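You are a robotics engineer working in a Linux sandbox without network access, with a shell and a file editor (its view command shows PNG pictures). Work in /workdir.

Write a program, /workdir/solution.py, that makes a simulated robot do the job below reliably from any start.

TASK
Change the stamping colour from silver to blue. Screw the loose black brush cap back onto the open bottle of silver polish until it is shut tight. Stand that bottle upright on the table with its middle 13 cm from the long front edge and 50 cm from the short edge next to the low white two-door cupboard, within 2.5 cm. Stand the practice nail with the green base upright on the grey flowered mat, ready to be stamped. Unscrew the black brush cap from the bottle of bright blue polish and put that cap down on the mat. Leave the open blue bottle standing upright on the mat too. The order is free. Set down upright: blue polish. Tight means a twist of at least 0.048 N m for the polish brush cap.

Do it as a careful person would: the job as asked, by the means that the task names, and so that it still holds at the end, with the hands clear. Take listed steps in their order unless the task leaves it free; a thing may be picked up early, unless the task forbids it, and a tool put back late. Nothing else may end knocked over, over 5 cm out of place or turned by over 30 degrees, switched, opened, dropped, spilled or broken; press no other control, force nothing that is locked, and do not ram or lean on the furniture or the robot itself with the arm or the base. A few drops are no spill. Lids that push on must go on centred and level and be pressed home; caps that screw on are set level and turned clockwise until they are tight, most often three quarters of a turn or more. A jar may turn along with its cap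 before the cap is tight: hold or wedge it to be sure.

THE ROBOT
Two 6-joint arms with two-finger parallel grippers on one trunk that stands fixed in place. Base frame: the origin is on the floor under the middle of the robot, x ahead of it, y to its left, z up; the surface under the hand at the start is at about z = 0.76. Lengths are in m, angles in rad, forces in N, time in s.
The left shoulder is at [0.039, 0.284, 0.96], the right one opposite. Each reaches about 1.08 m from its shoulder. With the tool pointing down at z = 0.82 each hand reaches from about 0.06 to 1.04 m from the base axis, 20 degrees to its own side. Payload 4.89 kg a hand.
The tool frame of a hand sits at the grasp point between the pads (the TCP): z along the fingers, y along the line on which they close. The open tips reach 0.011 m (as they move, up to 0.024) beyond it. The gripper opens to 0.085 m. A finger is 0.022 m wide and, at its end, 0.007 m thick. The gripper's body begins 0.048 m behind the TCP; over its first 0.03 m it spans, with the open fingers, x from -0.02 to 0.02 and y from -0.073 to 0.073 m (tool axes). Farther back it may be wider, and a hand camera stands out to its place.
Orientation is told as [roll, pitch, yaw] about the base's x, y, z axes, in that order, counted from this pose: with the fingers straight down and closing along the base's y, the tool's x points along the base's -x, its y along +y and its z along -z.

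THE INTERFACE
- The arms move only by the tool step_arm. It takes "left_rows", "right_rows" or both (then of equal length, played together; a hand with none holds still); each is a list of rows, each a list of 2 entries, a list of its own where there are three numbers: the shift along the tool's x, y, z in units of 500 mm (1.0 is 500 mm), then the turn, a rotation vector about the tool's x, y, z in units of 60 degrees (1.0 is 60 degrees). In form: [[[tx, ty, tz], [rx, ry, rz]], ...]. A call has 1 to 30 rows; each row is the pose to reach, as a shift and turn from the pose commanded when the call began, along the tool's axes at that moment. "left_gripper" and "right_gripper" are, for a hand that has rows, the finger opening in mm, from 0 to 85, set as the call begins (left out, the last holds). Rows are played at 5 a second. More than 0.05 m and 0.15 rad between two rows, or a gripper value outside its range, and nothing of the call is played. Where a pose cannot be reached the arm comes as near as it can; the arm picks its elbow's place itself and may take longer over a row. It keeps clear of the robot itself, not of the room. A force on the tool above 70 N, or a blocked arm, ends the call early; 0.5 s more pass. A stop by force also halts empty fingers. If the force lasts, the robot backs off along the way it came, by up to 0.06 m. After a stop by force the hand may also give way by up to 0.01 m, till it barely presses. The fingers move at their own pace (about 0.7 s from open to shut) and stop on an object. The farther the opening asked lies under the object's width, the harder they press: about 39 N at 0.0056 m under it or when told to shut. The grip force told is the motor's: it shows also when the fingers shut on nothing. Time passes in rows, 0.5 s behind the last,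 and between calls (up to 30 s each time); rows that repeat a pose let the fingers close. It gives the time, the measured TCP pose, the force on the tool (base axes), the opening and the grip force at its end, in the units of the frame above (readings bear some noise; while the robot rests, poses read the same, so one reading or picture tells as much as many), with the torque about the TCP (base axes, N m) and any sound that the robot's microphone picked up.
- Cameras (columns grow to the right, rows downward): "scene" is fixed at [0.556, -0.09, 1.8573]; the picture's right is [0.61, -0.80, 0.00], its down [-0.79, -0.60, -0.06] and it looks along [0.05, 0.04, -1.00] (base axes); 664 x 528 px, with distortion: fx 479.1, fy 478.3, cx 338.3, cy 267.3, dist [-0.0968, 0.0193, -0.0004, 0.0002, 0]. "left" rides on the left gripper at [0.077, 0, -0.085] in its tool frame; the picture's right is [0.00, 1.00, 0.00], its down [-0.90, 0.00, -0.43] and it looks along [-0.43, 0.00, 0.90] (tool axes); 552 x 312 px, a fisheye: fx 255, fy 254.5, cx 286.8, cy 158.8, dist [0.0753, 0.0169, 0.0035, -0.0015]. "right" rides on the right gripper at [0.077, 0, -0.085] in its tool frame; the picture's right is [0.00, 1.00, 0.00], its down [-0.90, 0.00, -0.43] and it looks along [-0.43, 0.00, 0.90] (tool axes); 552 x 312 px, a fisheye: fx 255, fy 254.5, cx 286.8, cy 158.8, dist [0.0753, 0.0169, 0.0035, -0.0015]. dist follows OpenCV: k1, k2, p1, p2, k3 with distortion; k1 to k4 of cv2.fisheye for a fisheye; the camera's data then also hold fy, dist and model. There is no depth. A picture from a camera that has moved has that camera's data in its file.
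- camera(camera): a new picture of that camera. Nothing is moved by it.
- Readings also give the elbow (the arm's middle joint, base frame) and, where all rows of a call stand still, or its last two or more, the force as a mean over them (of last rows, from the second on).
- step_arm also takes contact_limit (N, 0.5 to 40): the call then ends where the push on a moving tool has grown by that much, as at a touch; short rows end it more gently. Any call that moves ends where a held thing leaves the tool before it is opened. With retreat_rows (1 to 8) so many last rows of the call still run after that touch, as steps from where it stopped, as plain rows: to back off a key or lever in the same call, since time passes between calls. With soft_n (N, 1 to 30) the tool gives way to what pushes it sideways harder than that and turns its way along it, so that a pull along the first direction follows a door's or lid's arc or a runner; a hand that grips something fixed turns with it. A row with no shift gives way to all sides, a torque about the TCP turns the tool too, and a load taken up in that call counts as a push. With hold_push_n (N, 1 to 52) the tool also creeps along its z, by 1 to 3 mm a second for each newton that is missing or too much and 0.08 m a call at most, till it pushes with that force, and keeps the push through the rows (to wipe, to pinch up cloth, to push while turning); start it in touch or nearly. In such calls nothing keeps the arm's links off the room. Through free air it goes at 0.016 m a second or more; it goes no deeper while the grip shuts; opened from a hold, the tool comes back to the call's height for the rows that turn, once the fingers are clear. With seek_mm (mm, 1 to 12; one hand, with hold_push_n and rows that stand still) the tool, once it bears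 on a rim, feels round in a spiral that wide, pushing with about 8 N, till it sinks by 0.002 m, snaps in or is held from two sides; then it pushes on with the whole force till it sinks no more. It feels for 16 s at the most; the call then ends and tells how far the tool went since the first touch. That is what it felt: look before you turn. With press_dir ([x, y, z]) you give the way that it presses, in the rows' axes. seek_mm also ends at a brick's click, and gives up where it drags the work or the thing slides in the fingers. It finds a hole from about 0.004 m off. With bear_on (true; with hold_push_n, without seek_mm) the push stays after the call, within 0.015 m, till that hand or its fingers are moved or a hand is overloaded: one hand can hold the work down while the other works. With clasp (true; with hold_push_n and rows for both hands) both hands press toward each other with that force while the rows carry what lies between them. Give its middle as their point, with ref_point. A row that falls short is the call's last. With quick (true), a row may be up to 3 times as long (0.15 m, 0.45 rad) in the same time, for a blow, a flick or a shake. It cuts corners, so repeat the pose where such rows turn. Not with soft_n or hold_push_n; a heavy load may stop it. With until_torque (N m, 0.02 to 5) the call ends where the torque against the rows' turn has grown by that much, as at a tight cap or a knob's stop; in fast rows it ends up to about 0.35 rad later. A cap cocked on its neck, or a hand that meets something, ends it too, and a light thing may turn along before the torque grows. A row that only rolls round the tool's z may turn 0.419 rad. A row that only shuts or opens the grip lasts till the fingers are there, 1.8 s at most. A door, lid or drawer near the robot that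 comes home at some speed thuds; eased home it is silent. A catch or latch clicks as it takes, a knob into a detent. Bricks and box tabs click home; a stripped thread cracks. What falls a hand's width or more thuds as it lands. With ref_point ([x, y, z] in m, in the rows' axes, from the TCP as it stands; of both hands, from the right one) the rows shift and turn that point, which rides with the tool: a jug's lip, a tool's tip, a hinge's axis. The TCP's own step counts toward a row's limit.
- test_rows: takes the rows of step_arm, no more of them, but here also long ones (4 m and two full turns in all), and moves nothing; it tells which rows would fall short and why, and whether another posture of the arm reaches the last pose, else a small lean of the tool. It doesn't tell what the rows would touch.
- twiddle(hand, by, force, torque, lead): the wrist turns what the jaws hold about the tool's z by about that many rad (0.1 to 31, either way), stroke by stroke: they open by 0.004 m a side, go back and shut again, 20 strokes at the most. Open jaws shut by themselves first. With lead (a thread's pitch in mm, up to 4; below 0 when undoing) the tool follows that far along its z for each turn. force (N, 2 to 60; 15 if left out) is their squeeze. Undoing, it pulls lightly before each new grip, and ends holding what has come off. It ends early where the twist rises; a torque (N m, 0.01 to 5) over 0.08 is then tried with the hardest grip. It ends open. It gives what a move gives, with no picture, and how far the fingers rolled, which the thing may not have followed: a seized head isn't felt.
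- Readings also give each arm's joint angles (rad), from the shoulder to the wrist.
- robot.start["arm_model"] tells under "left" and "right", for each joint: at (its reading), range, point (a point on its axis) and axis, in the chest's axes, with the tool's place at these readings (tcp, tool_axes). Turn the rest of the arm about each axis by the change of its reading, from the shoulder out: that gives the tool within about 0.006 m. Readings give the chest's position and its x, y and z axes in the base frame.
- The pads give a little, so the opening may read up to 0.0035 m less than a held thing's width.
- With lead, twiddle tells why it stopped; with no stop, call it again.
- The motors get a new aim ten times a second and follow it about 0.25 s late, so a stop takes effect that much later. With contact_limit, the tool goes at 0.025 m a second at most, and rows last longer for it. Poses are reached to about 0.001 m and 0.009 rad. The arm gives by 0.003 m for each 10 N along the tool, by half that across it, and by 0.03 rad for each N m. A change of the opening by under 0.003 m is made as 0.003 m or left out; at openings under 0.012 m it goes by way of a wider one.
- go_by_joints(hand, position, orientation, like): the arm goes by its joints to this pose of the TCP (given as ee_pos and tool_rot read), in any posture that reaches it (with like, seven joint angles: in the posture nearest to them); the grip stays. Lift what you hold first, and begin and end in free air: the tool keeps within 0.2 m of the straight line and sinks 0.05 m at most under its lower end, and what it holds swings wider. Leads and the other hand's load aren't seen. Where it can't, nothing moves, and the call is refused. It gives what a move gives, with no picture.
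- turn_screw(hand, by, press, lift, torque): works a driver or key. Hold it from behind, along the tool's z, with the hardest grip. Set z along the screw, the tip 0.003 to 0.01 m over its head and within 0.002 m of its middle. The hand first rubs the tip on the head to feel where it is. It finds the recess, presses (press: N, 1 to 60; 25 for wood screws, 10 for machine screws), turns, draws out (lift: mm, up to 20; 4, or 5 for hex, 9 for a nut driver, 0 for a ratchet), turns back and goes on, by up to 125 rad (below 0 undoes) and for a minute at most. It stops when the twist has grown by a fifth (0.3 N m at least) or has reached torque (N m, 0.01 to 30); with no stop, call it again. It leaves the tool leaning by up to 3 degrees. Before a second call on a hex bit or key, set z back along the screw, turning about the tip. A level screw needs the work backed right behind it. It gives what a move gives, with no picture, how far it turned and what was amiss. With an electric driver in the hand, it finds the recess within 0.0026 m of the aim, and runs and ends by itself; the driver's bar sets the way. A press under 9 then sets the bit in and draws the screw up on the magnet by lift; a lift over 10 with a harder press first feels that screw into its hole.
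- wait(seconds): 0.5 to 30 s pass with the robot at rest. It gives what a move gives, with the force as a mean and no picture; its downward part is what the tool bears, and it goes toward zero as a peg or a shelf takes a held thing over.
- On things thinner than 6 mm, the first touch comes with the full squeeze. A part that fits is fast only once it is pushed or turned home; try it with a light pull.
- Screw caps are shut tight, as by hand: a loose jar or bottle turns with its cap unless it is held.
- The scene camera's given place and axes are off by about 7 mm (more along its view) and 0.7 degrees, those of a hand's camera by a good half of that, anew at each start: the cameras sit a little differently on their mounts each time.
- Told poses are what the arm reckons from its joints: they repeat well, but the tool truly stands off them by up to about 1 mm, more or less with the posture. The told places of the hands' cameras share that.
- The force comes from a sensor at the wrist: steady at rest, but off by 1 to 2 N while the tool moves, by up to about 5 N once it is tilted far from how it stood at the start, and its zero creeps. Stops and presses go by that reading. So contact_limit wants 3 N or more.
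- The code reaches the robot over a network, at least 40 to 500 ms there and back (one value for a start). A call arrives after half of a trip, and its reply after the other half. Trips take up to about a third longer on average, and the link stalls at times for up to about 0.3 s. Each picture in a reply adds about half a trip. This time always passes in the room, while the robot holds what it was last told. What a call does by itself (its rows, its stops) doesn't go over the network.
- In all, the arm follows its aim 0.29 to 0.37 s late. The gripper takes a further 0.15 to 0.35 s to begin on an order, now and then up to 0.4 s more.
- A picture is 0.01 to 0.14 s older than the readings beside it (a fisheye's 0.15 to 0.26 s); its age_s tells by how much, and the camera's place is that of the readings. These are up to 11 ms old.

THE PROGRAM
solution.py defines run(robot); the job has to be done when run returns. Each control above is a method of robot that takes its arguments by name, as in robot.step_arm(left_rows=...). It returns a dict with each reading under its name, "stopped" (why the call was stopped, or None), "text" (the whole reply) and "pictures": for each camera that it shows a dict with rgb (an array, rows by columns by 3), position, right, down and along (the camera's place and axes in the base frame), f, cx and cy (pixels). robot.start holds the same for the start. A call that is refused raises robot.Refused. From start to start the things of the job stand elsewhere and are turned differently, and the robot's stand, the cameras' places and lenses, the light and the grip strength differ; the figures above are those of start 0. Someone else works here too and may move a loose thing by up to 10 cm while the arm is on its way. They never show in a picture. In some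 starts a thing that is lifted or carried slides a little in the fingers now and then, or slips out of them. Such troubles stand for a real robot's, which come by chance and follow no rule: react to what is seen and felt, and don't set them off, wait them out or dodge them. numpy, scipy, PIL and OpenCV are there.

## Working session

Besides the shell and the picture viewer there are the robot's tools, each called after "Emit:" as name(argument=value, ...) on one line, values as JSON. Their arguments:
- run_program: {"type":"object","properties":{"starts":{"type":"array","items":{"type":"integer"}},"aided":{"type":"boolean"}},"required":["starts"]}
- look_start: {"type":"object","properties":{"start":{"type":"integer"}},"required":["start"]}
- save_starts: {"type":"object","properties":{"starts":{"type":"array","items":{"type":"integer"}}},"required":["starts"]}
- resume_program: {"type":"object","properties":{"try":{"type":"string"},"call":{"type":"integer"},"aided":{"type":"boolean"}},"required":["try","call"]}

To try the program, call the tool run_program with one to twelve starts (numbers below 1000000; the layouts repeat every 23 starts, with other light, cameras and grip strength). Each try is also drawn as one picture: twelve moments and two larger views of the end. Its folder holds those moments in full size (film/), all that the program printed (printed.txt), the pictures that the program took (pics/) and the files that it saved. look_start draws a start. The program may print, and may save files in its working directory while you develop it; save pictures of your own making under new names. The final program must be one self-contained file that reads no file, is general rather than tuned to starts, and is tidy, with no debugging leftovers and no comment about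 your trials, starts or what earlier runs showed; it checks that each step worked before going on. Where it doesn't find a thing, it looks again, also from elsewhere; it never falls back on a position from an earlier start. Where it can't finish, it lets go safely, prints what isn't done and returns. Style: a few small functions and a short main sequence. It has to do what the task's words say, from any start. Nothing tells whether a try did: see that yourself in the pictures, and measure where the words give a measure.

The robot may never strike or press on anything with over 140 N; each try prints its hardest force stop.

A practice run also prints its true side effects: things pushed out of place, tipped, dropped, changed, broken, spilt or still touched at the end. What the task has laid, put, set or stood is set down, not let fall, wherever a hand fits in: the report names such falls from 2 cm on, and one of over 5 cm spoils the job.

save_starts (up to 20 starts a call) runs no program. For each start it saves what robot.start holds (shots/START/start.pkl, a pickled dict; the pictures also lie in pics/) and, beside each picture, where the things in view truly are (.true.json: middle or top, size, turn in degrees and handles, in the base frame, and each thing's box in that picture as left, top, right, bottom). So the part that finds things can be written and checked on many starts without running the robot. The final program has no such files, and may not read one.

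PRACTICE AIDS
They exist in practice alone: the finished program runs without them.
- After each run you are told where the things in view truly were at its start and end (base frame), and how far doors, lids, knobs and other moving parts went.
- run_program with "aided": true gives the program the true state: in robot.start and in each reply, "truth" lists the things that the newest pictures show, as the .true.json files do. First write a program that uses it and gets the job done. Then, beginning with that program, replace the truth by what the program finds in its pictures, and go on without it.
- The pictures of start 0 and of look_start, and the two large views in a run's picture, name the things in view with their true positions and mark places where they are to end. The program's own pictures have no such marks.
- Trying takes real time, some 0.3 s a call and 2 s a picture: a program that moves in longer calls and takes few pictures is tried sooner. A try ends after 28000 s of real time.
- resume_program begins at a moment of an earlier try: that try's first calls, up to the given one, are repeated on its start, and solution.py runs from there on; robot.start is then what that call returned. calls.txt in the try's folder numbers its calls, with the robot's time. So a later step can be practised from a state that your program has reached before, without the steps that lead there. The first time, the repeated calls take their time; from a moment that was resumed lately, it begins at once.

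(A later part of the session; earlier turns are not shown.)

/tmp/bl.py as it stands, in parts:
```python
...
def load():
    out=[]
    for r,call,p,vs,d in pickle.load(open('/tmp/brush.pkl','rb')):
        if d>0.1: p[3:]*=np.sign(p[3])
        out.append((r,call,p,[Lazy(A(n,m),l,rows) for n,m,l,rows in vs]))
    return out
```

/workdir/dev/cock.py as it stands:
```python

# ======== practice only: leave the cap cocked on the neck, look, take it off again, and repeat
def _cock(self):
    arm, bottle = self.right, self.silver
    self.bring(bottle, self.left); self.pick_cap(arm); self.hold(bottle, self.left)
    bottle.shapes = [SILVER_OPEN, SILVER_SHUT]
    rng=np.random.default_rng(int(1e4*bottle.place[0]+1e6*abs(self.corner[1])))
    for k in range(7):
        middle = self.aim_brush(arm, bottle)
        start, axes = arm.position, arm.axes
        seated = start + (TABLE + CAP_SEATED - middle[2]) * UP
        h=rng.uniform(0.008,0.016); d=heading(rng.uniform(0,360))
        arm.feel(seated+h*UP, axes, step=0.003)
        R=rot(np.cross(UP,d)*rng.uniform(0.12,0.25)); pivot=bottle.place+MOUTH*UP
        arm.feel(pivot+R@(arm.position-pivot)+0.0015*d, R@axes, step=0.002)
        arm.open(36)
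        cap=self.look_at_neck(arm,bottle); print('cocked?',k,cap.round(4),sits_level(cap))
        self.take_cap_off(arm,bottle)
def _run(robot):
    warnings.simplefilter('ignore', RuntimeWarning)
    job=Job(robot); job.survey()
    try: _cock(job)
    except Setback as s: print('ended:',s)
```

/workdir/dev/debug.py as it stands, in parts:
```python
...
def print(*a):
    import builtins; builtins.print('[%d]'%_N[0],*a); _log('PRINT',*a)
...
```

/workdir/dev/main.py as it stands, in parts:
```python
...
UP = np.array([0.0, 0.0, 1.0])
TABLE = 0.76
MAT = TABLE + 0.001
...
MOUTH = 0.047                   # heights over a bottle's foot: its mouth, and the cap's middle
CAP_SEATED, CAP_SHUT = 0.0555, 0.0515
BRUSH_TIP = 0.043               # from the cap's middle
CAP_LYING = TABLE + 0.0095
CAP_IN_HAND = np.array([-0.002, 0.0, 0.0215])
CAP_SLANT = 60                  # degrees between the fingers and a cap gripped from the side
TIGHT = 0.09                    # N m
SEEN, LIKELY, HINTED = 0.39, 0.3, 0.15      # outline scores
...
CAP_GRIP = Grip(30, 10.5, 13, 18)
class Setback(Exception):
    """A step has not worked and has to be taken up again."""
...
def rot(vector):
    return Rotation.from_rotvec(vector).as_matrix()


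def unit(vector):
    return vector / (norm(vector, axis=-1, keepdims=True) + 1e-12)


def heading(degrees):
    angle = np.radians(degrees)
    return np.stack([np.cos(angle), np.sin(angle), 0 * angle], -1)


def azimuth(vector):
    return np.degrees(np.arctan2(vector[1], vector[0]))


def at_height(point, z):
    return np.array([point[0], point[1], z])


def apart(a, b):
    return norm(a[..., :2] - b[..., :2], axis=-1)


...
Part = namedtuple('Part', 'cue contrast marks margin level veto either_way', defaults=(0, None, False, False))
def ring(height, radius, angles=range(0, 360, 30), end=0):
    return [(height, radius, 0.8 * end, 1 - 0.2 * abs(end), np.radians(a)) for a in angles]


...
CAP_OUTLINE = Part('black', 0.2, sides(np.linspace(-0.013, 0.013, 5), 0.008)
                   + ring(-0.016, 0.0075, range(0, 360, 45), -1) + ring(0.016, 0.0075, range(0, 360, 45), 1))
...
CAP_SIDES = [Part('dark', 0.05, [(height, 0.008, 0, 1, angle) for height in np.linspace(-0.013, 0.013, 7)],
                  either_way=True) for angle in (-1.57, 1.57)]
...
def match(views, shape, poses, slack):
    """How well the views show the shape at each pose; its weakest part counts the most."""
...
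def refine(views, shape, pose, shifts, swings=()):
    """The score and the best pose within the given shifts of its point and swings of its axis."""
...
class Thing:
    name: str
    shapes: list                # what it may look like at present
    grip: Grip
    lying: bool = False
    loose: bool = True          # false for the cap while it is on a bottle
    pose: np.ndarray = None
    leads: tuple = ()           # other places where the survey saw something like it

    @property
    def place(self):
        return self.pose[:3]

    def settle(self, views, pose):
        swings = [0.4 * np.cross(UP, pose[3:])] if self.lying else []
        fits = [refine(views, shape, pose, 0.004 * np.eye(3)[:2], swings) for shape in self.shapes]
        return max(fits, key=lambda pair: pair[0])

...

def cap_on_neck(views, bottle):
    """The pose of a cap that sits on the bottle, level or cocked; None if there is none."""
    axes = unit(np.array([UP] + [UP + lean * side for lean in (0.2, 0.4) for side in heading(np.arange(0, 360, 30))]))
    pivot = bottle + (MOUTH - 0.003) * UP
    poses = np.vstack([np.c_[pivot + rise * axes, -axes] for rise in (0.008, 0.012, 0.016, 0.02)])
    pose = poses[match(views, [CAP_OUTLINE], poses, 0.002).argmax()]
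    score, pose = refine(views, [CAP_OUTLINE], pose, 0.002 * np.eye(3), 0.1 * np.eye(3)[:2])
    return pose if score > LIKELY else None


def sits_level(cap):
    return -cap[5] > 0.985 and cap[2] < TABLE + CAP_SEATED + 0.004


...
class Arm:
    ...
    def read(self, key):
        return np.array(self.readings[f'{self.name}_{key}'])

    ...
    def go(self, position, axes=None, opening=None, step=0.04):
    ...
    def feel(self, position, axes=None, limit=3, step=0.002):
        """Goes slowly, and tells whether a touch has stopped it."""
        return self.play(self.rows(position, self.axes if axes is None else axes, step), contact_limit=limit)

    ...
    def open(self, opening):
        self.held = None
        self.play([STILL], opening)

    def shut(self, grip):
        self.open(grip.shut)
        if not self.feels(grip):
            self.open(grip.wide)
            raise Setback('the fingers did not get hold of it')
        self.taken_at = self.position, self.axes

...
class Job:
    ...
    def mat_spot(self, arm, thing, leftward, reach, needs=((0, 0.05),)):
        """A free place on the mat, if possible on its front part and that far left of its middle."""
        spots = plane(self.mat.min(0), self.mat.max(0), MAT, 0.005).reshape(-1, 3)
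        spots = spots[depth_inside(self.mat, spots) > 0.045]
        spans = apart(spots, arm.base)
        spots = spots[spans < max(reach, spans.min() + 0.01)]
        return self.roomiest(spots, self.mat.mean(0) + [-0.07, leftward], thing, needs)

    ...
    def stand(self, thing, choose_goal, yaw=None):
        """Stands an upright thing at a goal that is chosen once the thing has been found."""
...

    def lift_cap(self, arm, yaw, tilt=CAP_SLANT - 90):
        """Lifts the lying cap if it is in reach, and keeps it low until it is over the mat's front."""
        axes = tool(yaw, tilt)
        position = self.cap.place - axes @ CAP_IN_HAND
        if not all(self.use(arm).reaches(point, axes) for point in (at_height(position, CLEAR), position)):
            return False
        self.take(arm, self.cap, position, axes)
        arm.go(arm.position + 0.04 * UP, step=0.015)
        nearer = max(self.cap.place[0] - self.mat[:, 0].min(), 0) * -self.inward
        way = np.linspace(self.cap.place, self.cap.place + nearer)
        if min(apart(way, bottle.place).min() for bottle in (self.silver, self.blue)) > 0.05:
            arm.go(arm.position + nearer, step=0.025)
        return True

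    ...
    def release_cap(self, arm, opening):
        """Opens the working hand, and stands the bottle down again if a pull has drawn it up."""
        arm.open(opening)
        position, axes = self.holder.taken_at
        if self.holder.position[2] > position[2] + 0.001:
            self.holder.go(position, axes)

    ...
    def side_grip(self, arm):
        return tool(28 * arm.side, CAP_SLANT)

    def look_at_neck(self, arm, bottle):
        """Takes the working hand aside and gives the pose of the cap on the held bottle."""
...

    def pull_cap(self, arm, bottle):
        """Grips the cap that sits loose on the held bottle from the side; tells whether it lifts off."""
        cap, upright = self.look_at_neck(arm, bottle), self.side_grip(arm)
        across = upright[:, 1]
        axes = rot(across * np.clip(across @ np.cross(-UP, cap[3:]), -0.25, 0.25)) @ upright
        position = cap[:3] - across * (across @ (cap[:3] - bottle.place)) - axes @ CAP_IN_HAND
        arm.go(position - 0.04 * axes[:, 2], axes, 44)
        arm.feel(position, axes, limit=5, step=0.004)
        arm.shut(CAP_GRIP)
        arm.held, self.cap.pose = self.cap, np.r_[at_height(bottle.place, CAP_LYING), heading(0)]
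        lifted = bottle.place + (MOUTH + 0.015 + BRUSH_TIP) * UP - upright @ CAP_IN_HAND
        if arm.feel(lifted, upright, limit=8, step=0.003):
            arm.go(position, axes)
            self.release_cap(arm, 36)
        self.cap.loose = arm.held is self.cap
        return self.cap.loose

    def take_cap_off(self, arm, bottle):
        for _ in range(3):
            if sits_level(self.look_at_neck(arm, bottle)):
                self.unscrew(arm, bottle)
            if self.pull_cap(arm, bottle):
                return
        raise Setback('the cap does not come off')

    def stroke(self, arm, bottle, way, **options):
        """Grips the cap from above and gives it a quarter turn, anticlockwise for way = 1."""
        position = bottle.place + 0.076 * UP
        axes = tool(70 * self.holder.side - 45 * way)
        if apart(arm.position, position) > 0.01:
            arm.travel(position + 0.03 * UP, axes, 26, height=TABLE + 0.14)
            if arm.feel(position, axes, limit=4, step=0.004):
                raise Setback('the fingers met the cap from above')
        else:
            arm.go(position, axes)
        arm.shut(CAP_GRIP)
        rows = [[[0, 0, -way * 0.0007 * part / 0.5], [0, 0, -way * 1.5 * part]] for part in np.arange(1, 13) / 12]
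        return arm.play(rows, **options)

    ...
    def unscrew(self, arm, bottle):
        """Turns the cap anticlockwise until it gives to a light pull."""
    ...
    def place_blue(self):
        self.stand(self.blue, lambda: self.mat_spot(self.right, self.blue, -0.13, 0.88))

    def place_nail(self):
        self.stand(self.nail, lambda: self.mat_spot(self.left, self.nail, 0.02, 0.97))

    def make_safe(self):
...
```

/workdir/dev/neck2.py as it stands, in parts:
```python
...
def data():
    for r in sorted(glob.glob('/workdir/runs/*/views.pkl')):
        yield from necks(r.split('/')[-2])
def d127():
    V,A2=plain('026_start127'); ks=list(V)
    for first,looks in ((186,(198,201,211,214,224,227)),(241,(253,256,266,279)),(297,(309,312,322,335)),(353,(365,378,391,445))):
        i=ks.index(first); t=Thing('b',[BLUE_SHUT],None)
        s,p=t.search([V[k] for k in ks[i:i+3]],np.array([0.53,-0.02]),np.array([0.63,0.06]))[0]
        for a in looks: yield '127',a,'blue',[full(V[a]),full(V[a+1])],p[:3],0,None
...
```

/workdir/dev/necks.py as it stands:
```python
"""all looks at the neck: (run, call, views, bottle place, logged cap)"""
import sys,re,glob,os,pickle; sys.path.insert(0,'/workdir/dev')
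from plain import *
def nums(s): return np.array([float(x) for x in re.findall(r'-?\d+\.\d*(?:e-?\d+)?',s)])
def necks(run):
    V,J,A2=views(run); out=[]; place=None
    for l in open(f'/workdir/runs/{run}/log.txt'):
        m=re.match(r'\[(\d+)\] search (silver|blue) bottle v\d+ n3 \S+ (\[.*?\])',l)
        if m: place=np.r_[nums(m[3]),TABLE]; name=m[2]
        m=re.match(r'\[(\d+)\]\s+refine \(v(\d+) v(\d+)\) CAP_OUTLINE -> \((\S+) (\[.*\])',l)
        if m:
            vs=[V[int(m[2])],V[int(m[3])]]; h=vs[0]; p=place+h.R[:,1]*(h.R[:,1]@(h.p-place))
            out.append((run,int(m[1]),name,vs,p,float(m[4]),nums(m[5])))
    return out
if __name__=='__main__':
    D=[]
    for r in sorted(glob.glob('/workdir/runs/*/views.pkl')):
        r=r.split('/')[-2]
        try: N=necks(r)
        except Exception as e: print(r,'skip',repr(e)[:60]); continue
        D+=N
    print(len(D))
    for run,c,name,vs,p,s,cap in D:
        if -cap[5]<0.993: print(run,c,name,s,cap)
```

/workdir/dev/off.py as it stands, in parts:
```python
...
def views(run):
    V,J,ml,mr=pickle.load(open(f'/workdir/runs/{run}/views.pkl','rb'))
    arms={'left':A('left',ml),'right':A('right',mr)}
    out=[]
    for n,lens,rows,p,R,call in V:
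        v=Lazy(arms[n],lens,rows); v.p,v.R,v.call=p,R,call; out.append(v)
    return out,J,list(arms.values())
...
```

```bash
cd /workdir; cat > dev/neck3.py <<'E'
import sys; sys.path.insert(0,'/workdir/dev')
from neck2 import *
RIM_EDGE=Part('dark',0.05,ring(-0.016,0.0078,range(0,360,30),-1),either_way=True)
SH={'out':[CAP_OUTLINE],'sides':[CAP_OUTLINE,*CAP_SIDES],'rim':[CAP_OUTLINE,RIM_EDGE],'all':[CAP_OUTLINE,RIM_EDGE,*CAP_SIDES]}
def two(views,bottle,shape,free=0.0012):
    level=np.array([np.r_[bottle+h*UP,-UP] for h in np.linspace(CAP_SHUT,CAP_SEATED,3)])
    axes=unit(UP+0.39*heading(np.arange(0,360,15)))
    cocked=np.c_[bottle+(MOUTH-0.004)*UP+0.018*axes,-axes]
    return [refine(views,shape,P[match(views,shape,P,0.002).argmax()],free*np.eye(3)) for P in (level,cocked)]
def brings(run):
    V,J,A2=views(run); place=None
    for l in open(f'/workdir/runs/{run}/log.txt'):
        m=re.match(r'\[(\d+)\] search (silver|blue) bottle v\d+ n3 \S+ (\[.*?\])',l)
        if m: place=np.r_[nums(m[3]),TABLE]; name=m[2]
        m=re.match(r'\[(\d+)\]\s+refine \(v(\d+) v(\d+) v(\d+)\) CAP_OUTLINE -> \((\S+) (\[.*\])',l)
        if m: yield run,int(m[1]),name,[V[int(m[k])] for k in (2,3,4)],place,float(m[5]),nums(m[6])
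def alldata():
    for x in data():
        if x[0]=='024_start113' and 250<x[1]<290: continue
        yield ('cocked' if x[0].startswith('027') and -x[6][5]<0.97 else 'level'),x
    for x in d127(): yield 'level',x
    for r in sorted(glob.glob('/workdir/runs/02*/views.pkl')):
        for x in brings(r.split('/')[-2]): yield ('top' if x[5]>0.3 else 'none'),x
if __name__=='__main__':
    R=[]
    for kind,(run,c,name,vs,p,s,cap) in alldata():
        R.append((kind,run,c,name,p,{k:two(vs,p,sh) for k,sh in SH.items()}))
        for v in vs: v.__dict__.pop('cues',None)
    pickle.dump(R,open('/workdir/dev/neck3.pkl','wb'))
    for k in SH:
        print('==',k)
        for kind in ('level','cocked','top','none'):
            S=np.array([[f[k][0][0],f[k][1][0]] for kd,*_,f in R if kd==kind]); d=S[:,0]-S[:,1]
            print(kind,len(S),'best',np.percentile(S.max(1),[0,5,50,100]).round(2),'level-cocked',np.percentile(d,[0,5,50,95,100]).round(2))
        z=np.array([f[k][0][1][2] for kd,run,c,name,p,f in R if kd=='level' and name=='silver' and run[:3]!='027']); print(' z',np.sort(z*1000).round(1))
E
time python dev/neck3.py
```

```text
== out
level 165 best [0.32 0.41 0.5  0.56] level-cocked [0.02 0.09 0.24 0.34 0.4 ]
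cocked 35 best [0.26 0.27 0.51 0.61] level-cocked [-0.49 -0.48 -0.35 -0.01  0.03]
top 29 best [0.38 0.38 0.43 0.47] level-cocked [0.19 0.21 0.26 0.31 0.32]
none 31 best [0.02 0.06 0.09 0.13] level-cocked [-0.17 -0.15 -0.1  -0.06 -0.02]
 z [809.5 809.6 809.6 809.9 810.1 810.1 810.3 810.4 810.4 810.5 810.5 810.6 810.6 810.6 810.6 810.7 810.9 810.9 810.9 811.  811.  811.  811.1 811.1 811.1 811.3 811.3 811.4 811.4 811.7 811.8 812.  812.1
 812.2 812.7 813.1 813.7 813.9 813.9 814.1 814.5 814.6 814.7 814.7 814.8 815.4 815.4 815.5 815.5 815.5 815.5 815.6 815.6 815.6 815.7 815.8 815.8 815.8 815.9 815.9 815.9 815.9 816.  816.1 816.2 816.3
 816.7 817. ]
== sides
level 165 best [0.39 0.44 0.52 0.59] level-cocked [0.19 0.24 0.33 0.44 0.53]
cocked 35 best [0.28 0.3  0.5  0.62] level-cocked [-0.68 -0.63 -0.44 -0.21 -0.15]
top 29 best [0.39 0.42 0.45 0.52] level-cocked [0.3  0.37 0.45 0.53 0.56]
none 31 best [-0.09 -0.08  0.03  0.09] level-cocked [-0.34 -0.3  -0.15 -0.06 -0.01]
 z [809.8 810.4 810.5 810.6 810.7 810.7 810.9 810.9 811.1 811.2 811.3 811.3 811.3 811.6 811.6 811.6 811.7 811.7 811.7 811.8 811.8 811.8 811.9 811.9 811.9 812.  812.  812.  812.1 812.1 812.1 812.3 812.5
 812.5 812.8 813.  813.1 813.4 813.7 813.8 813.8 814.1 814.2 814.3 814.4 814.4 814.5 814.5 814.6 814.8 814.9 814.9 814.9 815.  815.1 815.2 815.4 815.6 815.6 816.  816.1 816.2 816.2 816.4 816.4 816.5
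 816.6 816.9]
== rim
level 165 best [0.19 0.29 0.47 0.57] level-cocked [-0.02  0.16  0.4   0.52  0.56]
cocked 35 best [0.17 0.29 0.41 0.62] level-cocked [-0.65 -0.61 -0.41 -0.19  0.05]
top 29 best [0.42 0.44 0.48 0.52] level-cocked [0.32 0.38 0.44 0.51 0.52]
none 31 best [0.03 0.04 0.09 0.13] level-cocked [-0.28 -0.27 -0.2  -0.13 -0.11]
 z [810.8 810.9 811.  811.1 811.1 811.3 811.4 811.4 811.5 811.5 811.6 811.7 811.8 811.8 811.8 811.9 811.9 812.  812.  812.1 812.2 812.3 812.3 812.4 812.5 812.5 812.5 812.6 812.7 812.8 813.  813.  813.5
 813.6 814.5 814.9 815.  815.2 815.3 815.4 815.7 815.7 815.8 815.9 815.9 815.9 816.  816.  816.1 816.1 816.1 816.2 816.2 816.2 816.2 816.3 816.4 816.4 816.4 816.5 816.5 816.5 816.6 816.7 816.8 816.8
 816.8 816.8]
== all
level 165 best [0.3  0.36 0.5  0.59] level-cocked [0.19 0.24 0.4  0.54 0.6 ]
cocked 35 best [0.17 0.2  0.45 0.61] level-cocked [-0.83 -0.73 -0.47 -0.15 -0.06]
top 29 best [0.39 0.44 0.46 0.53] level-cocked [0.36 0.47 0.53 0.6  0.61]
none 31 best [-0.1  -0.09  0.03  0.1 ] level-cocked [-0.28 -0.27 -0.21 -0.07 -0.04]
 z [810.8 810.9 811.  811.2 811.3 811.3 811.6 811.6 811.7 811.7 811.8 811.8 811.9 812.  812.  812.  812.1 812.2 812.3 812.3 812.4 812.5 812.5 812.5 812.6 812.6 812.7 812.8 812.8 812.9 812.9 813.  813.3
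 813.6 814.5 814.7 814.7 814.9 814.9 814.9 815.2 815.2 815.3 815.4 815.4 815.6 815.7 815.7 815.8 815.9 816.  816.1 816.1 816.2 816.2 816.2 816.3 816.4 816.4 816.4 816.4 816.5 816.5 816.6 816.6 816.6
 816.7 817.1]
real	3m38.130s
user	3m19.725s
sys	0m18.711s
```

```bash
cd /workdir; python - <<'E'
import sys; sys.path.insert(0,'dev')
from neck3 import *
R=pickle.load(open('dev/neck3.pkl','rb'))
old={(x[0],x[1]):x[6][2] for x in data()}
T={k:[] for k in list(SH)+['old']}
for run in sorted({r[1] for r in R}):
    L=[r for r in R if r[1]==run and r[0]=='level' and r[3]=='silver']
    if len(L)==2 and run[:3]!='027':
        for k in SH: T[k].append([l[5][k][0][1][2]*1000 for l in L])
        T['old'].append([old[run,l[2]]*1000 for l in L])
for k,t in T.items():
    t=np.array(t); q=lambda a:np.percentile(a,[0,10,50,90,100]).round(1)
    print(k,len(t),'seated',q(t[:,0]),'shut',q(t[:,1]),'drop',q(t[:,0]-t[:,1]))
for kind in ('level','cocked'):
  for k in ('sides','all'):
    e=np.array([apart(r[5][k][0][1],r[4]) for r in R if r[0]==kind]); print(kind,k,np.percentile(e*1000,[50,90,100]).round(1))
for r in R:
    if r[0]=='cocked' and r[2] in (98,120,190,212,234,256,278,102,152,99): print(r[1],r[2],[(round(r[5][k][1][0],2),int(azimuth(-r[5][k][1][1][3:])),(1000*(r[5][k][1][1][:3]-r[4])).round(1)) for k in ('sides',)])
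E
```

```text
out 34 seated [811.1 813.9 815.5 816.2 817. ] shut [809.5 810.  810.9 811.9 812.7] drop [1.5 3.1 4.4 5.5 6.1]
sides 34 seated [812.1 813.2 814.9 816.4 816.9] shut [809.8 810.6 811.7 812.3 814.4] drop [0.  1.7 3.2 5.1 5.8]
rim 34 seated [814.5 815.2 816.1 816.7 816.8] shut [810.8 811.1 811.9 812.9 813.6] drop [2.1 3.2 4.2 4.9 5. ]
all 34 seated [814.5 814.9 816.1 816.6 817.1] shut [810.8 811.2 812.1 812.9 813.6] drop [1.8 2.6 3.9 4.6 5.1]
old 34 seated [813.  814.5 815.5 816.6 817.6] shut [809.3 810.  810.9 811.6 812.4] drop [2.9 3.7 4.7 5.5 6.5]
level sides [0.9 1.6 2.3]
level all [0.8 1.5 2.3]
cocked sides [1.4 2.  2.3]
cocked all [1.3 1.9 2.2]
027_start112 102 [(np.float64(0.48), 135, array([-4.2,  4.4, 60.7]))]
027_start112 152 [(np.float64(0.51), -14, array([ 8. , -2.5, 60. ]))]
027_start127 98 [(np.float64(0.6), 165, array([-6.6,  1.5, 58.5]))]
027_start127 120 [(np.float64(0.29), 90, array([ 1. ,  7.4, 59.9]))]
027_start127 190 [(np.float64(0.45), 14, array([ 7.7,  2.7, 59.2]))]
027_start127 212 [(np.float64(0.43), 105, array([-3.7,  5.9, 59.4]))]
027_start127 234 [(np.float64(0.3), 14, array([ 7.1,  3.5, 58.4]))]
027_start127 256 [(np.float64(0.61), -59, array([ 3.3, -5.8, 60.5]))]
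027_start127 278 [(np.float64(0.53), 119, array([-4.1,  6.8, 59.6]))]
027_start9 99 [(np.float64(0.35), 90, array([ 0.2,  8.4, 59.3]))]
```

```bash
cd /workdir; python - <<'E'
import sys; sys.path.insert(0,'dev')
from neck3 import *
R={(r[1],r[2]):r for r in pickle.load(open('dev/neck3.pkl','rb'))}
T={}
def meas(x):
    run,c,name,vs,p,s,cap=x; f=R[run,c][5]['sides'][0][1]; o={}
    g=np.r_[p+0.0535*UP,-UP]
    o['z at sides xy']=refine(vs,[CAP_OUTLINE],f,[0.003*UP])[1][2]
    o['z at bottle xy']=refine(vs,[CAP_OUTLINE],g,[0.003*UP])[1][2]
    o['z holder only']=refine(vs[:1],[CAP_OUTLINE],g,[0.003*UP])[1][2]
    o['out from sides']=refine(vs,[CAP_OUTLINE],f,0.001*np.eye(3))[1][2]
    o['2out+sides']=two(vs,p,[CAP_OUTLINE]*3+CAP_SIDES)[0][1][2]
    o['sides z only']=refine(vs,SH['sides'],g,[0.003*UP])[1][2]
    for v in vs: v.__dict__.pop('cues',None)
    return o
for r in sorted(glob.glob('runs/0[12][0-689]_*/views.pkl')+glob.glob('runs/017*/views.pkl')):
    L=[x for x in necks(r.split('/')[1]) if x[2]=='silver']
    if len(L)==2:
        a,b=meas(L[0]),meas(L[1])
        for k in a: T.setdefault(k,[]).append([1000*a[k],1000*b[k]])
for k,t in T.items():
    t=np.array(t); q=lambda a:np.percentile(a,[0,10,50,90,100]).round(1)
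    print(k,len(t),'seated',q(t[:,0]),'shut',q(t[:,1]),'drop',q(t[:,0]-t[:,1]))
E
```

```text
z at sides xy 34 seated [813.  814.5 815.7 816.4 817.1] shut [809.  809.9 811.  811.9 812.2] drop [3.  3.6 4.5 5.4 7. ]
z at bottle xy 34 seated [813.2 814.2 815.9 816.7 817.5] shut [809.4 809.9 810.9 811.9 812.3] drop [1.8 3.5 5.  6.  6.4]
z holder only 34 seated [812.1 813.6 815.8 816.8 818.7] shut [809.2 809.9 810.8 812.1 813.1] drop [1.1 3.2 4.6 5.8 6.4]
out from sides 34 seated [812.7 813.7 815.1 815.9 816.6] shut [809.  809.9 810.9 811.9 812.8] drop [1.5 2.5 4.3 5.2 6. ]
2out+sides 34 seated [812.5 813.3 814.9 816.3 816.7] shut [809.6 810.5 811.4 812.1 814.1] drop [0.5 1.9 3.3 5.  5.3]
sides z only 34 seated [813.  813.7 815.3 816.6 818.1] shut [809.2 810.2 811.2 812.8 813.2] drop [0.9 2.5 3.6 5.9 7. ]
```

```bash
cd /workdir; cp dev/main.py dev/main_026.py; python - <<'E'
s=open('dev/main.py').read()
def rep(a,b):
    global s
    assert s.count(a)==1,(a,s.count(a))
    s=s.replace(a,b)
i=s.index("def cap_on_neck("); j=s.index("def sits_level(")
s=s[:i]+'''def cap_on_neck(views, bottle):
    """The pose of a cap that sits on the bottle, level or cocked to any side; None if there is none."""
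    level = np.array([np.r_[bottle + height * UP, -UP] for height in np.linspace(CAP_SHUT, CAP_SEATED, 3)])
    axes = unit(UP + CAP_COCKED * heading(np.arange(0, 360, 15)))
    cocked = np.c_[bottle + (MOUTH - 0.004) * UP + 0.018 * axes, -axes]
    shape = [CAP_OUTLINE, *CAP_SIDES]
    fits = [refine(views, shape, poses[match(views, shape, poses, 0.002).argmax()], 0.0012 * np.eye(3))
            for poses in (level, cocked)]
    score, pose = max(fits, key=lambda pair: pair[0])
    return refine(views, [CAP_OUTLINE], pose, [0.002 * UP])[1] if score > HINTED else None


'''+s[j:]
rep("""CAP_SLANT = 60 ""","""CAP_COCKED = 0.39               # the slope of a cap whose brush leans against the neck
CAP_SLANT = 60 """)
i=s.index("    def pull_cap("); j=s.index("    def stroke(")
s=s[:i]+'''    def pull_cap(self, arm, bottle):
        """Grips the cap on the held bottle from the side and rights it; tells whether it lifts off."""
        cap, upright = self.look_at_neck(arm, bottle), self.side_grip(arm)
        across = upright[:, 1]
        lean = across * (across @ np.cross(-UP, cap[3:]))
        axes, righted = rot(0.6 * lean) @ upright, rot(-0.4 * lean) @ upright
        position = cap[:3] - across * (across @ (cap[:3] - bottle.place)) - axes @ CAP_IN_HAND
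        arm.go(position - 0.04 * axes[:, 2], axes, 44)
        arm.feel(position, axes, limit=5, step=0.004)
        arm.shut(CAP_GRIP)
        arm.held, self.cap.pose = self.cap, np.r_[at_height(bottle.place, CAP_LYING), heading(0)]
        if any(arm.feel(bottle.place + height * UP - righted @ CAP_IN_HAND, righted, limit=8, step=0.003)
               for height in (CAP_SEATED + 0.009, MOUTH + 0.015 + BRUSH_TIP)):
            arm.go(position, axes)
            self.release_cap(arm, 36)
        self.cap.loose = arm.held is self.cap
        return self.cap.loose

    def take_cap_off(self, arm, bottle):
        """Lifts a cocked cap off as it is; unscrews one that sits level or holds against a pull."""
        if not sits_level(self.look_at_neck(arm, bottle)) and self.pull_cap(arm, bottle):
            return
        for _ in range(3):
            self.unscrew(arm, bottle)
            if self.pull_cap(arm, bottle):
                return
        raise Setback('the cap does not come off')

'''+s[j:]
open('dev/main.py','w').write(s)
E
awk '$1>=245 && $1<=285 {printf "%s:%s:%s ", $1,$2,substr($4,1,4)}' runs/026_start119/calls.txt; echo; awk '$1>=250 && $1<=290 {printf "%s:%s:%s ", $1,$2,substr($4,1,4)}' runs/026_start125/calls.txt
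```

```text
245:527.3:step 246:528.6:step 247:531.6:step 248:534.1:step 249:534.4:came 250:534.9:came 251:536.9:step 252:539.9:step 253:542.3:step 254:546.6:step 255:548.4:step 256:549.8:step 257:551.3:step 258:554.7:step 259:558.2:step 260:561.2:step 261:563.0:step 262:564.3:step 263:567.7:step 264:567.9:came 265:570.8:step 266:571.1:came 267:574.0:step 268:574.3:came 269:578.1:step 270:581.3:step 271:581.5:came 272:584.5:step 273:584.7:came 274:587.6:step 275:587.9:came 276:592.7:step 277:596.5:step 278:596.7:came 279:599.6:step 280:599.9:came 281:602.8:step 282:603.0:came 283:606.8:step 284:610.1:step 285:611.8:step 
250:509.9:step 251:511.3:step 252:514.5:step 253:518.0:step 254:521.4:step 255:522.8:step 256:526.8:step 257:528.2:step 258:529.4:step 259:530.4:step 260:534.6:step 261:538.5:step 262:538.8:came 263:541.5:step 264:541.7:came 265:544.5:step 266:544.6:came 267:549.9:step 268:553.5:step 269:553.7:came 270:556.4:step 271:556.6:came 272:559.4:step 273:559.5:came 274:562.8:step 275:567.0:step 276:569.5:step 277:569.6:came 278:575.4:step 279:577.7:step 280:579.7:step 281:583.5:step 282:587.2:step 283:591.3:step 284:592.7:step 285:593.9:step 286:594.9:step 287:598.7:step 288:598.9:came 289:601.7:step 290:601.8:came 
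```

```bash
cd /workdir; cat > solution.py <<'E'
def run(robot):
    s=robot.start
    print(s['left_ee_pos'],s['left_width'],s['stopped'])
    r=robot.camera(camera='left'); print([(t['name'],t['centre'],t.get('tilt')) for t in r.get('truth',[]) if 'brush cap' in t['name']])
E
```

```text
(no output)
```

Emit:
resume_program(try="026_start119", call=260)

```text
start 119: the program ran to its end; ended at 562 s after 1 calls; force stops 0; side effects: none; picture: runs/028_start119/film.png
truly, at the start (base frame, m): silver stamping polish middle [0.461, 0.043, 0.783], turned 171.0 degrees; table front strip top [0.555, -0.1, 0.76], turned -90.0 degrees; practice nail on the green stand middle [0.87, 0.148, 0.777], turned 130.0 degrees; flowered work mat middle [0.848, -0.1, 0.761], turned -90.0 degrees; blue stamping polish middle [0.6, -0.25, 0.783], turned -90.0 degrees; sticky roll middle [0.64, 0.349, 0.783], turned to -0.0 degrees (shut 0.0, open 360.0); polish brush cap middle [0.765, -0.415, 0.798], turned -101.0 degrees; dotting tool middle [0.762, 0.281, 0.764], turned -4.0 degrees; clean-up brush middle [0.764, 0.323, 0.764], turned 3.0 degrees; practice nail on the yellow stand middle [0.755, 0.215, 0.777], turned -68.0 degrees; polish brush cap middle [0.77, -0.48, 0.798], turned -59.0 degrees; lint roller middle [0.64, 0.401, 0.783], turned -90.0 degrees; practice nail on the purple stand middle [0.822, 0.218, 0.777], turned -98.0 degrees; practice nail on the pink stand middle [0.75, 0.155, 0.777], turned -86.0 degrees; polish brush cap middle [0.835, -0.42, 0.798], turned -73.0 degrees; polish brush cap middle [0.825, -0.36, 0.798], turned -87.0 degrees
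truly, at the end (base frame, m): silver stamping polish middle [0.557, 0.153, 0.783], turned 115.0 degrees; table front strip top [0.555, -0.1, 0.76], turned -90.0 degrees; practice nail on the green stand middle [0.87, 0.148, 0.777], turned 130.0 degrees; flowered work mat middle [0.848, -0.1, 0.761], turned -90.0 degrees; blue stamping polish middle [0.56, 0.02, 0.783], turned -85.0 degrees; polish brush cap middle [0.776, -0.187, 0.769], turned -112.0 degrees; scraper card middle [0.849, -0.189, 0.762], turned -93.0 degrees; penguin stamping plate middle [0.839, -0.088, 0.762], turned 126.0 degrees; paper towel middle [0.902, -0.204, 0.762], its own corners [[0.84, -0.16, 0.762], [0.881, -0.278, 0.762], [0.965, -0.248, 0.762], [0.924, -0.13, 0.762]], 100% lying open; practice nail on the grey stand middle [0.733, 0.015, 0.778], turned -78.0 degrees; polish brush cap middle [0.825, -0.36, 0.798], turned -87.0 degrees; black stamping polish middle [0.825, -0.36, 0.783], turned -87.0 degrees; practice nail on the white stand middle [0.74, 0.07, 0.778], turned -95.0 degrees; practice nail on the black stand middle [0.8, 0.075, 0.778], turned -104.0 degrees; jelly stamper head middle [0.87, 0.065, 0.813], slid to -0.0 (shut 0.0, open 0.004); jelly stamper middle [0.87, 0.065, 0.784], turned -90.0 degrees
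truly, parts that move: sticky roll turns from 0 (shut) to 360 (open) degrees: -0 at the start, -0 to -0 on the way, -0 at the end; jelly stamper head slides from 0 (shut) to 4 (open) mm: -0 at the start, -0 to -0 on the way, -0 at the end; dispenser lid turns from 0 (shut) to 125 (open) degrees: 0 at the start, 0 to 0 on the way, 0 at the end
[0.7595, -0.156, 0.825] 0.0101 stopped in row 12 (left hand): the held thing left the tool; the commanded pose is now the measured one
[]
```

```bash
cd /workdir; python - <<'E'
s=open('dev/main.py').read()
def rep(a,b):
    global s
    assert s.count(a)==1,(a,s.count(a))
    s=s.replace(a,b)
rep("""    leads: tuple = ()           # other places where the survey saw something like it
""","""    leads: tuple = ()           # other places where the survey saw something like it
    spot: np.ndarray = None     # where it has been stood on the mat
""")
rep("""    def lift_cap(self""","""    def stand_on_mat(self, thing, arm, leftward, reach):
        self.stand(thing, lambda: self.mat_spot(arm, thing, leftward, reach) if thing.spot is None else thing.spot)
        thing.spot = at_height(thing.place, MAT)

    def lift_cap(self""")
rep("""        self.stand(self.blue, lambda: self.mat_spot(self.right, self.blue, -0.13, 0.88))
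""","""        self.stand_on_mat(self.blue, self.right, leftward=-0.13, reach=0.88)
""")
rep("""        self.stand(self.nail, lambda: self.mat_spot(self.left, self.nail, 0.02, 0.97))
""","""        self.stand_on_mat(self.nail, self.left, leftward=0.02, reach=0.97)
""")
open('dev/main.py','w').write(s)
c=open('dev/cock.py').read().replace("for k in range(7):","for k in range(8):").replace("d=heading(rng.uniform(0,360))","d=heading(45*k+rng.uniform(-20,20))")
open('dev/cock.py','w').write(c)
E
awk 'length>120' dev/main.py; cat dev/main.py dev/debug.py dev/cock.py > solution.py; python -c "import solution"; rm -f log.txt
```

```text
(no output)
```

Emit:
run_program(starts=[127,112,9], aided=true)

```text
start 127: the program ran to its end; ended at 442 s after 309 calls; force stops 0; side effects: silver polish is still touched; silver polish/cap is still touched; picture: runs/029_start127/film.png
truly, at the start (base frame, m): silver stamping polish middle [0.566, -0.219, 0.783], turned 145.0 degrees; table front strip top [0.605, -0.05, 0.76], turned -90.0 degrees; practice nail on the green stand middle [0.928, 0.204, 0.777], turned 5.0 degrees; flowered work mat middle [0.898, -0.05, 0.761], turned -90.0 degrees; blue stamping polish middle [0.65, -0.2, 0.783], turned -90.0 degrees; polish brush cap middle [0.65, -0.2, 0.798], turned -90.0 degrees; sticky roll middle [0.69, 0.399, 0.783], turned to -0.0 degrees (shut 0.0, open 360.0); practice nail on the yellow stand middle [0.805, 0.265, 0.777], turned -68.0 degrees; practice nail on the pink stand middle [0.8, 0.205, 0.777], turned -86.0 degrees; dotting tool middle [0.812, 0.33, 0.764], turned -4.0 degrees; lint roller middle [0.69, 0.45, 0.783], turned -90.0 degrees; practice nail on the white stand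 middle [0.79, 0.12, 0.778], turned -95.0 degrees; polish brush cap middle [0.815, -0.365, 0.798], turned -101.0 degrees; clean-up brush middle [0.814, 0.373, 0.764], turned 3.0 degrees; practice nail on the purple stand middle [0.872, 0.268, 0.777], turned -98.0 degrees; practice nail on the black stand middle [0.85, 0.125, 0.778], turned -104.0 degrees
truly, at the end (base frame, m): silver stamping polish middle [0.57, -0.018, 0.784], turned 115.0 degrees; table front strip top [0.605, -0.05, 0.76], turned -90.0 degrees; practice nail on the green stand middle [0.928, 0.204, 0.777], turned 5.0 degrees; flowered work mat middle [0.898, -0.05, 0.761], turned -90.0 degrees; blue stamping polish middle [0.65, -0.2, 0.783], turned -90.0 degrees; polish brush cap middle [0.569, -0.018, 0.853], turned -42.0 degrees; polish brush cap middle [0.65, -0.2, 0.798], turned -90.0 degrees; practice nail on the grey stand middle [0.783, 0.065, 0.778], turned -78.0 degrees; practice nail on the white stand middle [0.79, 0.12, 0.778], turned -95.0 degrees; practice nail on the black stand middle [0.85, 0.125, 0.778], turned -104.0 degrees; practice nail on the pink stand middle [0.8, 0.205, 0.777], turned -86.0 degrees; penguin stamping plate middle [0.889, -0.038, 0.762], turned 126.0 degrees; scraper card middle [0.899, -0.139, 0.762], turned -93.0 degrees; practice nail on the yellow stand middle [0.805, 0.265, 0.777], turned -68.0 degrees; jelly stamper middle [0.92, 0.115, 0.784], turned -90.0 degrees; jelly stamper head middle [0.92, 0.115, 0.813], slid to -0.0 (shut 0.0, open 0.004)
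truly, parts that move: sticky roll turns from 0 (shut) to 360 (open) degrees: -0 at the start, -0 to -0 on the way, -0 at the end; jelly stamper head slides from 0 (shut) to 4 (open) mm: -0 at the start, -0 to -0 on the way, -0 at the end; dispenser lid turns from 0 (shut) to 125 (open) degrees: 0 at the start, 0 to 0 on the way, 0 at the end
[98] cocked? 0 [ 0.5754 -0.017   0.8205 -0.3147 -0.1817 -0.9317] False
[124] cocked? 1 [ 0.5752 -0.0145  0.8182 -0.3147 -0.1817 -0.9317] False
[153] cocked? 2 [ 0.5695 -0.0132  0.8181 -0.094  -0.351  -0.9317] False
[176] cocked? 3 [ 0.5647 -0.0124  0.8189  0.1817 -0.3147 -0.9317] False
[202] cocked? 4 [ 0.562  -0.0171  0.818   0.351  -0.094  -0.9317] False
[225] cocked? 5 [ 0.5678 -0.0263  0.8189  0.094   0.351  -0.9317] False
[248] cocked? 6 [ 0.568  -0.0268  0.8184  0.094   0.351  -0.9317] False
[298] cocked? 7 [ 0.5754 -0.023   0.8194 -0.2569  0.2569 -0.9317] False

start 112: the program ran to its end; ended at 218 s after 134 calls; force stops 0; side effects: silver polish is still touched; picture: runs/029_start112/film.png
truly, at the start (base frame, m): silver stamping polish middle [0.548, 0.112, 0.783], turned 133.0 degrees; table front strip top [0.605, -0.1, 0.76], turned -90.0 degrees; practice nail on the green stand middle [0.901, 0.149, 0.777], turned 29.0 degrees; flowered work mat middle [0.898, -0.1, 0.761], turned -90.0 degrees; blue stamping polish middle [0.65, -0.25, 0.783], turned -90.0 degrees; polish brush cap middle [0.65, -0.25, 0.798], turned -90.0 degrees; sticky roll middle [0.69, 0.349, 0.783], turned to -0.0 degrees (shut 0.0, open 360.0); lint roller middle [0.69, 0.401, 0.783], turned -90.0 degrees; practice nail on the yellow stand middle [0.805, 0.215, 0.777], turned -68.0 degrees; practice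 nail on the pink stand middle [0.8, 0.155, 0.777], turned -86.0 degrees; practice nail on the white stand middle [0.79, 0.07, 0.778], turned -95.0 degrees; polish brush cap middle [0.815, -0.415, 0.798], turned -101.0 degrees; dotting tool middle [0.812, 0.281, 0.764], turned -4.0 degrees; practice nail on the grey stand middle [0.783, 0.015, 0.778], turned -78.0 degrees; clean-up brush middle [0.814, 0.323, 0.764], turned 3.0 degrees; white stamping polish middle [0.815, -0.415, 0.783], turned -101.0 degrees
truly, at the end (base frame, m): silver stamping polish middle [0.578, -0.02, 0.784], turned 147.0 degrees; table front strip top [0.605, -0.1, 0.76], turned -90.0 degrees; practice nail on the green stand middle [0.901, 0.149, 0.777], turned 29.0 degrees; flowered work mat middle [0.898, -0.1, 0.761], turned -90.0 degrees; blue stamping polish middle [0.65, -0.25, 0.783], turned -90.0 degrees; polish brush cap middle [0.615, -0.036, 0.768], turned -56.0 degrees; practice nail on the grey stand middle [0.783, 0.015, 0.778], turned -78.0 degrees; polish brush cap middle [0.65, -0.25, 0.798], turned -90.0 degrees; practice nail on the white stand middle [0.79, 0.07, 0.778], turned -95.0 degrees; practice nail on the black stand middle [0.85, 0.075, 0.778], turned -104.0 degrees; practice nail on the pink stand middle [0.8, 0.155, 0.777], turned -86.0 degrees; penguin stamping plate middle [0.89, -0.089, 0.762], turned 127.0 degrees; jelly stamper head middle [0.92, 0.065, 0.813], slid to -0.0 (shut 0.0, open 0.004); practice nail on the yellow stand middle [0.805, 0.215, 0.777], turned -68.0 degrees; jelly stamper middle [0.92, 0.065, 0.784], turned -90.0 degrees; scraper card middle [0.899, -0.189, 0.762], turned -93.0 degrees
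truly, parts that move: sticky roll turns from 0 (shut) to 360 (open) degrees: -0 at the start, -0 to -0 on the way, -0 at the end; jelly stamper head slides from 0 (shut) to 4 (open) mm: -0 at the start, -0 to -0 on the way, -0 at the end; dispenser lid turns from 0 (shut) to 125 (open) degrees: 0 at the start, 0 to 0 on the way, 0 at the end
[105] cocked? 0 [ 0.5856 -0.0162  0.8233 -0.3147 -0.1817 -0.9317] False
[134] ended: no cap is seen on the bottle

start 9: the program ran to its end; ended at 420 s after 299 calls; force stops 0; side effects: silver polish is still touched; silver polish/cap is still touched; picture: runs/029_start9/film.png
truly, at the start (base frame, m): silver stamping polish middle [0.605, -0.048, 0.783], turned -12.0 degrees; table front strip top [0.655, -0.05, 0.76], turned -90.0 degrees; practice nail on the green stand middle [0.954, 0.197, 0.777], turned 41.0 degrees; flowered work mat middle [0.948, -0.05, 0.761], turned -90.0 degrees; blue stamping polish middle [0.7, -0.2, 0.783], turned -90.0 degrees; sticky roll middle [0.74, 0.399, 0.783], turned to -0.0 degrees (shut 0.0, open 360.0); polish brush cap middle [0.7, -0.2, 0.798], turned -90.0 degrees; lint roller middle [0.74, 0.451, 0.783], turned -90.0 degrees; polish brush cap middle [0.865, -0.365, 0.798], turned -101.0 degrees; practice nail on the yellow stand middle [0.855, 0.265, 0.777], turned -68.0 degrees; practice nail on the pink stand middle [0.85, 0.205, 0.777], turned -86.0 degrees; polish brush cap middle [0.87, -0.43, 0.798], turned -59.0 degrees; dotting tool middle [0.862, 0.331, 0.764], turned -4.0 degrees; practice nail on the white stand middle [0.84, 0.12, 0.778], turned -95.0 degrees; white stamping polish middle [0.865, -0.365, 0.783], turned -101.0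 degrees; clean-up brush middle [0.864, 0.373, 0.764], turned 3.0 degrees
truly, at the end (base frame, m): silver stamping polish middle [0.616, -0.019, 0.784], turned -65.0 degrees; table front strip top [0.655, -0.05, 0.76], turned -90.0 degrees; practice nail on the green stand middle [0.954, 0.197, 0.777], turned 41.0 degrees; flowered work mat middle [0.948, -0.05, 0.761], turned -90.0 degrees; blue stamping polish middle [0.7, -0.2, 0.783], turned -90.0 degrees; polish brush cap middle [0.615, -0.019, 0.851], turned 152.0 degrees; polish brush cap middle [0.7, -0.2, 0.798], turned -90.0 degrees; practice nail on the grey stand middle [0.833, 0.065, 0.778], turned -78.0 degrees; practice nail on the white stand middle [0.84, 0.12, 0.778], turned -95.0 degrees; practice nail on the black stand middle [0.9, 0.125, 0.778], turned -104.0 degrees; practice nail on the pink stand middle [0.85, 0.205, 0.777], turned -86.0 degrees; penguin stamping plate middle [0.939, -0.038, 0.762], turned 127.0 degrees; scraper card middle [0.949, -0.139, 0.762], turned -93.0 degrees; practice nail on the yellow stand middle [0.855, 0.265, 0.777], turned -68.0 degrees; jelly stamper middle [0.97, 0.115, 0.784], turned -90.0 degrees; jelly stamper head middle [0.97, 0.115, 0.813], slid to -0.0 (shut 0.0, open 0.004)
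truly, parts that move: sticky roll turns from 0 (shut) to 360 (open) degrees: -0 at the start, -0 to -0 on the way, -0 at the end; jelly stamper head slides from 0 (shut) to 4 (open) mm: -0 at the start, -0 to -0 on the way, -0 at the end; dispenser lid turns from 0 (shut) to 125 (open) degrees: 0 at the start, 0 to 0 on the way, 0 at the end
[106] cocked? 0 [ 0.6227 -0.0167  0.8194 -0.3147 -0.1817 -0.9317] False
[129] cocked? 1 [ 0.6158 -0.0134  0.8191 -0.094  -0.351  -0.9317] False
[158] cocked? 2 [ 0.6158 -0.0132  0.8196 -0.094  -0.351  -0.9317] False
[184] cocked? 3 [ 0.6114 -0.0146  0.8187  0.2569 -0.2569 -0.9317] False
[207] cocked? 4 [ 0.6088 -0.0193  0.8184  0.3633 -0.     -0.9317] False
[236] cocked? 5 [ 0.6084 -0.0191  0.8193  0.3633 -0.     -0.9317] False
[265] cocked? 6 [ 0.6154 -0.0251  0.8201  0.094   0.351  -0.9317] False
[288] cocked? 7 [ 0.6207 -0.0244  0.8205 -0.1817  0.3147 -0.9317] False
```

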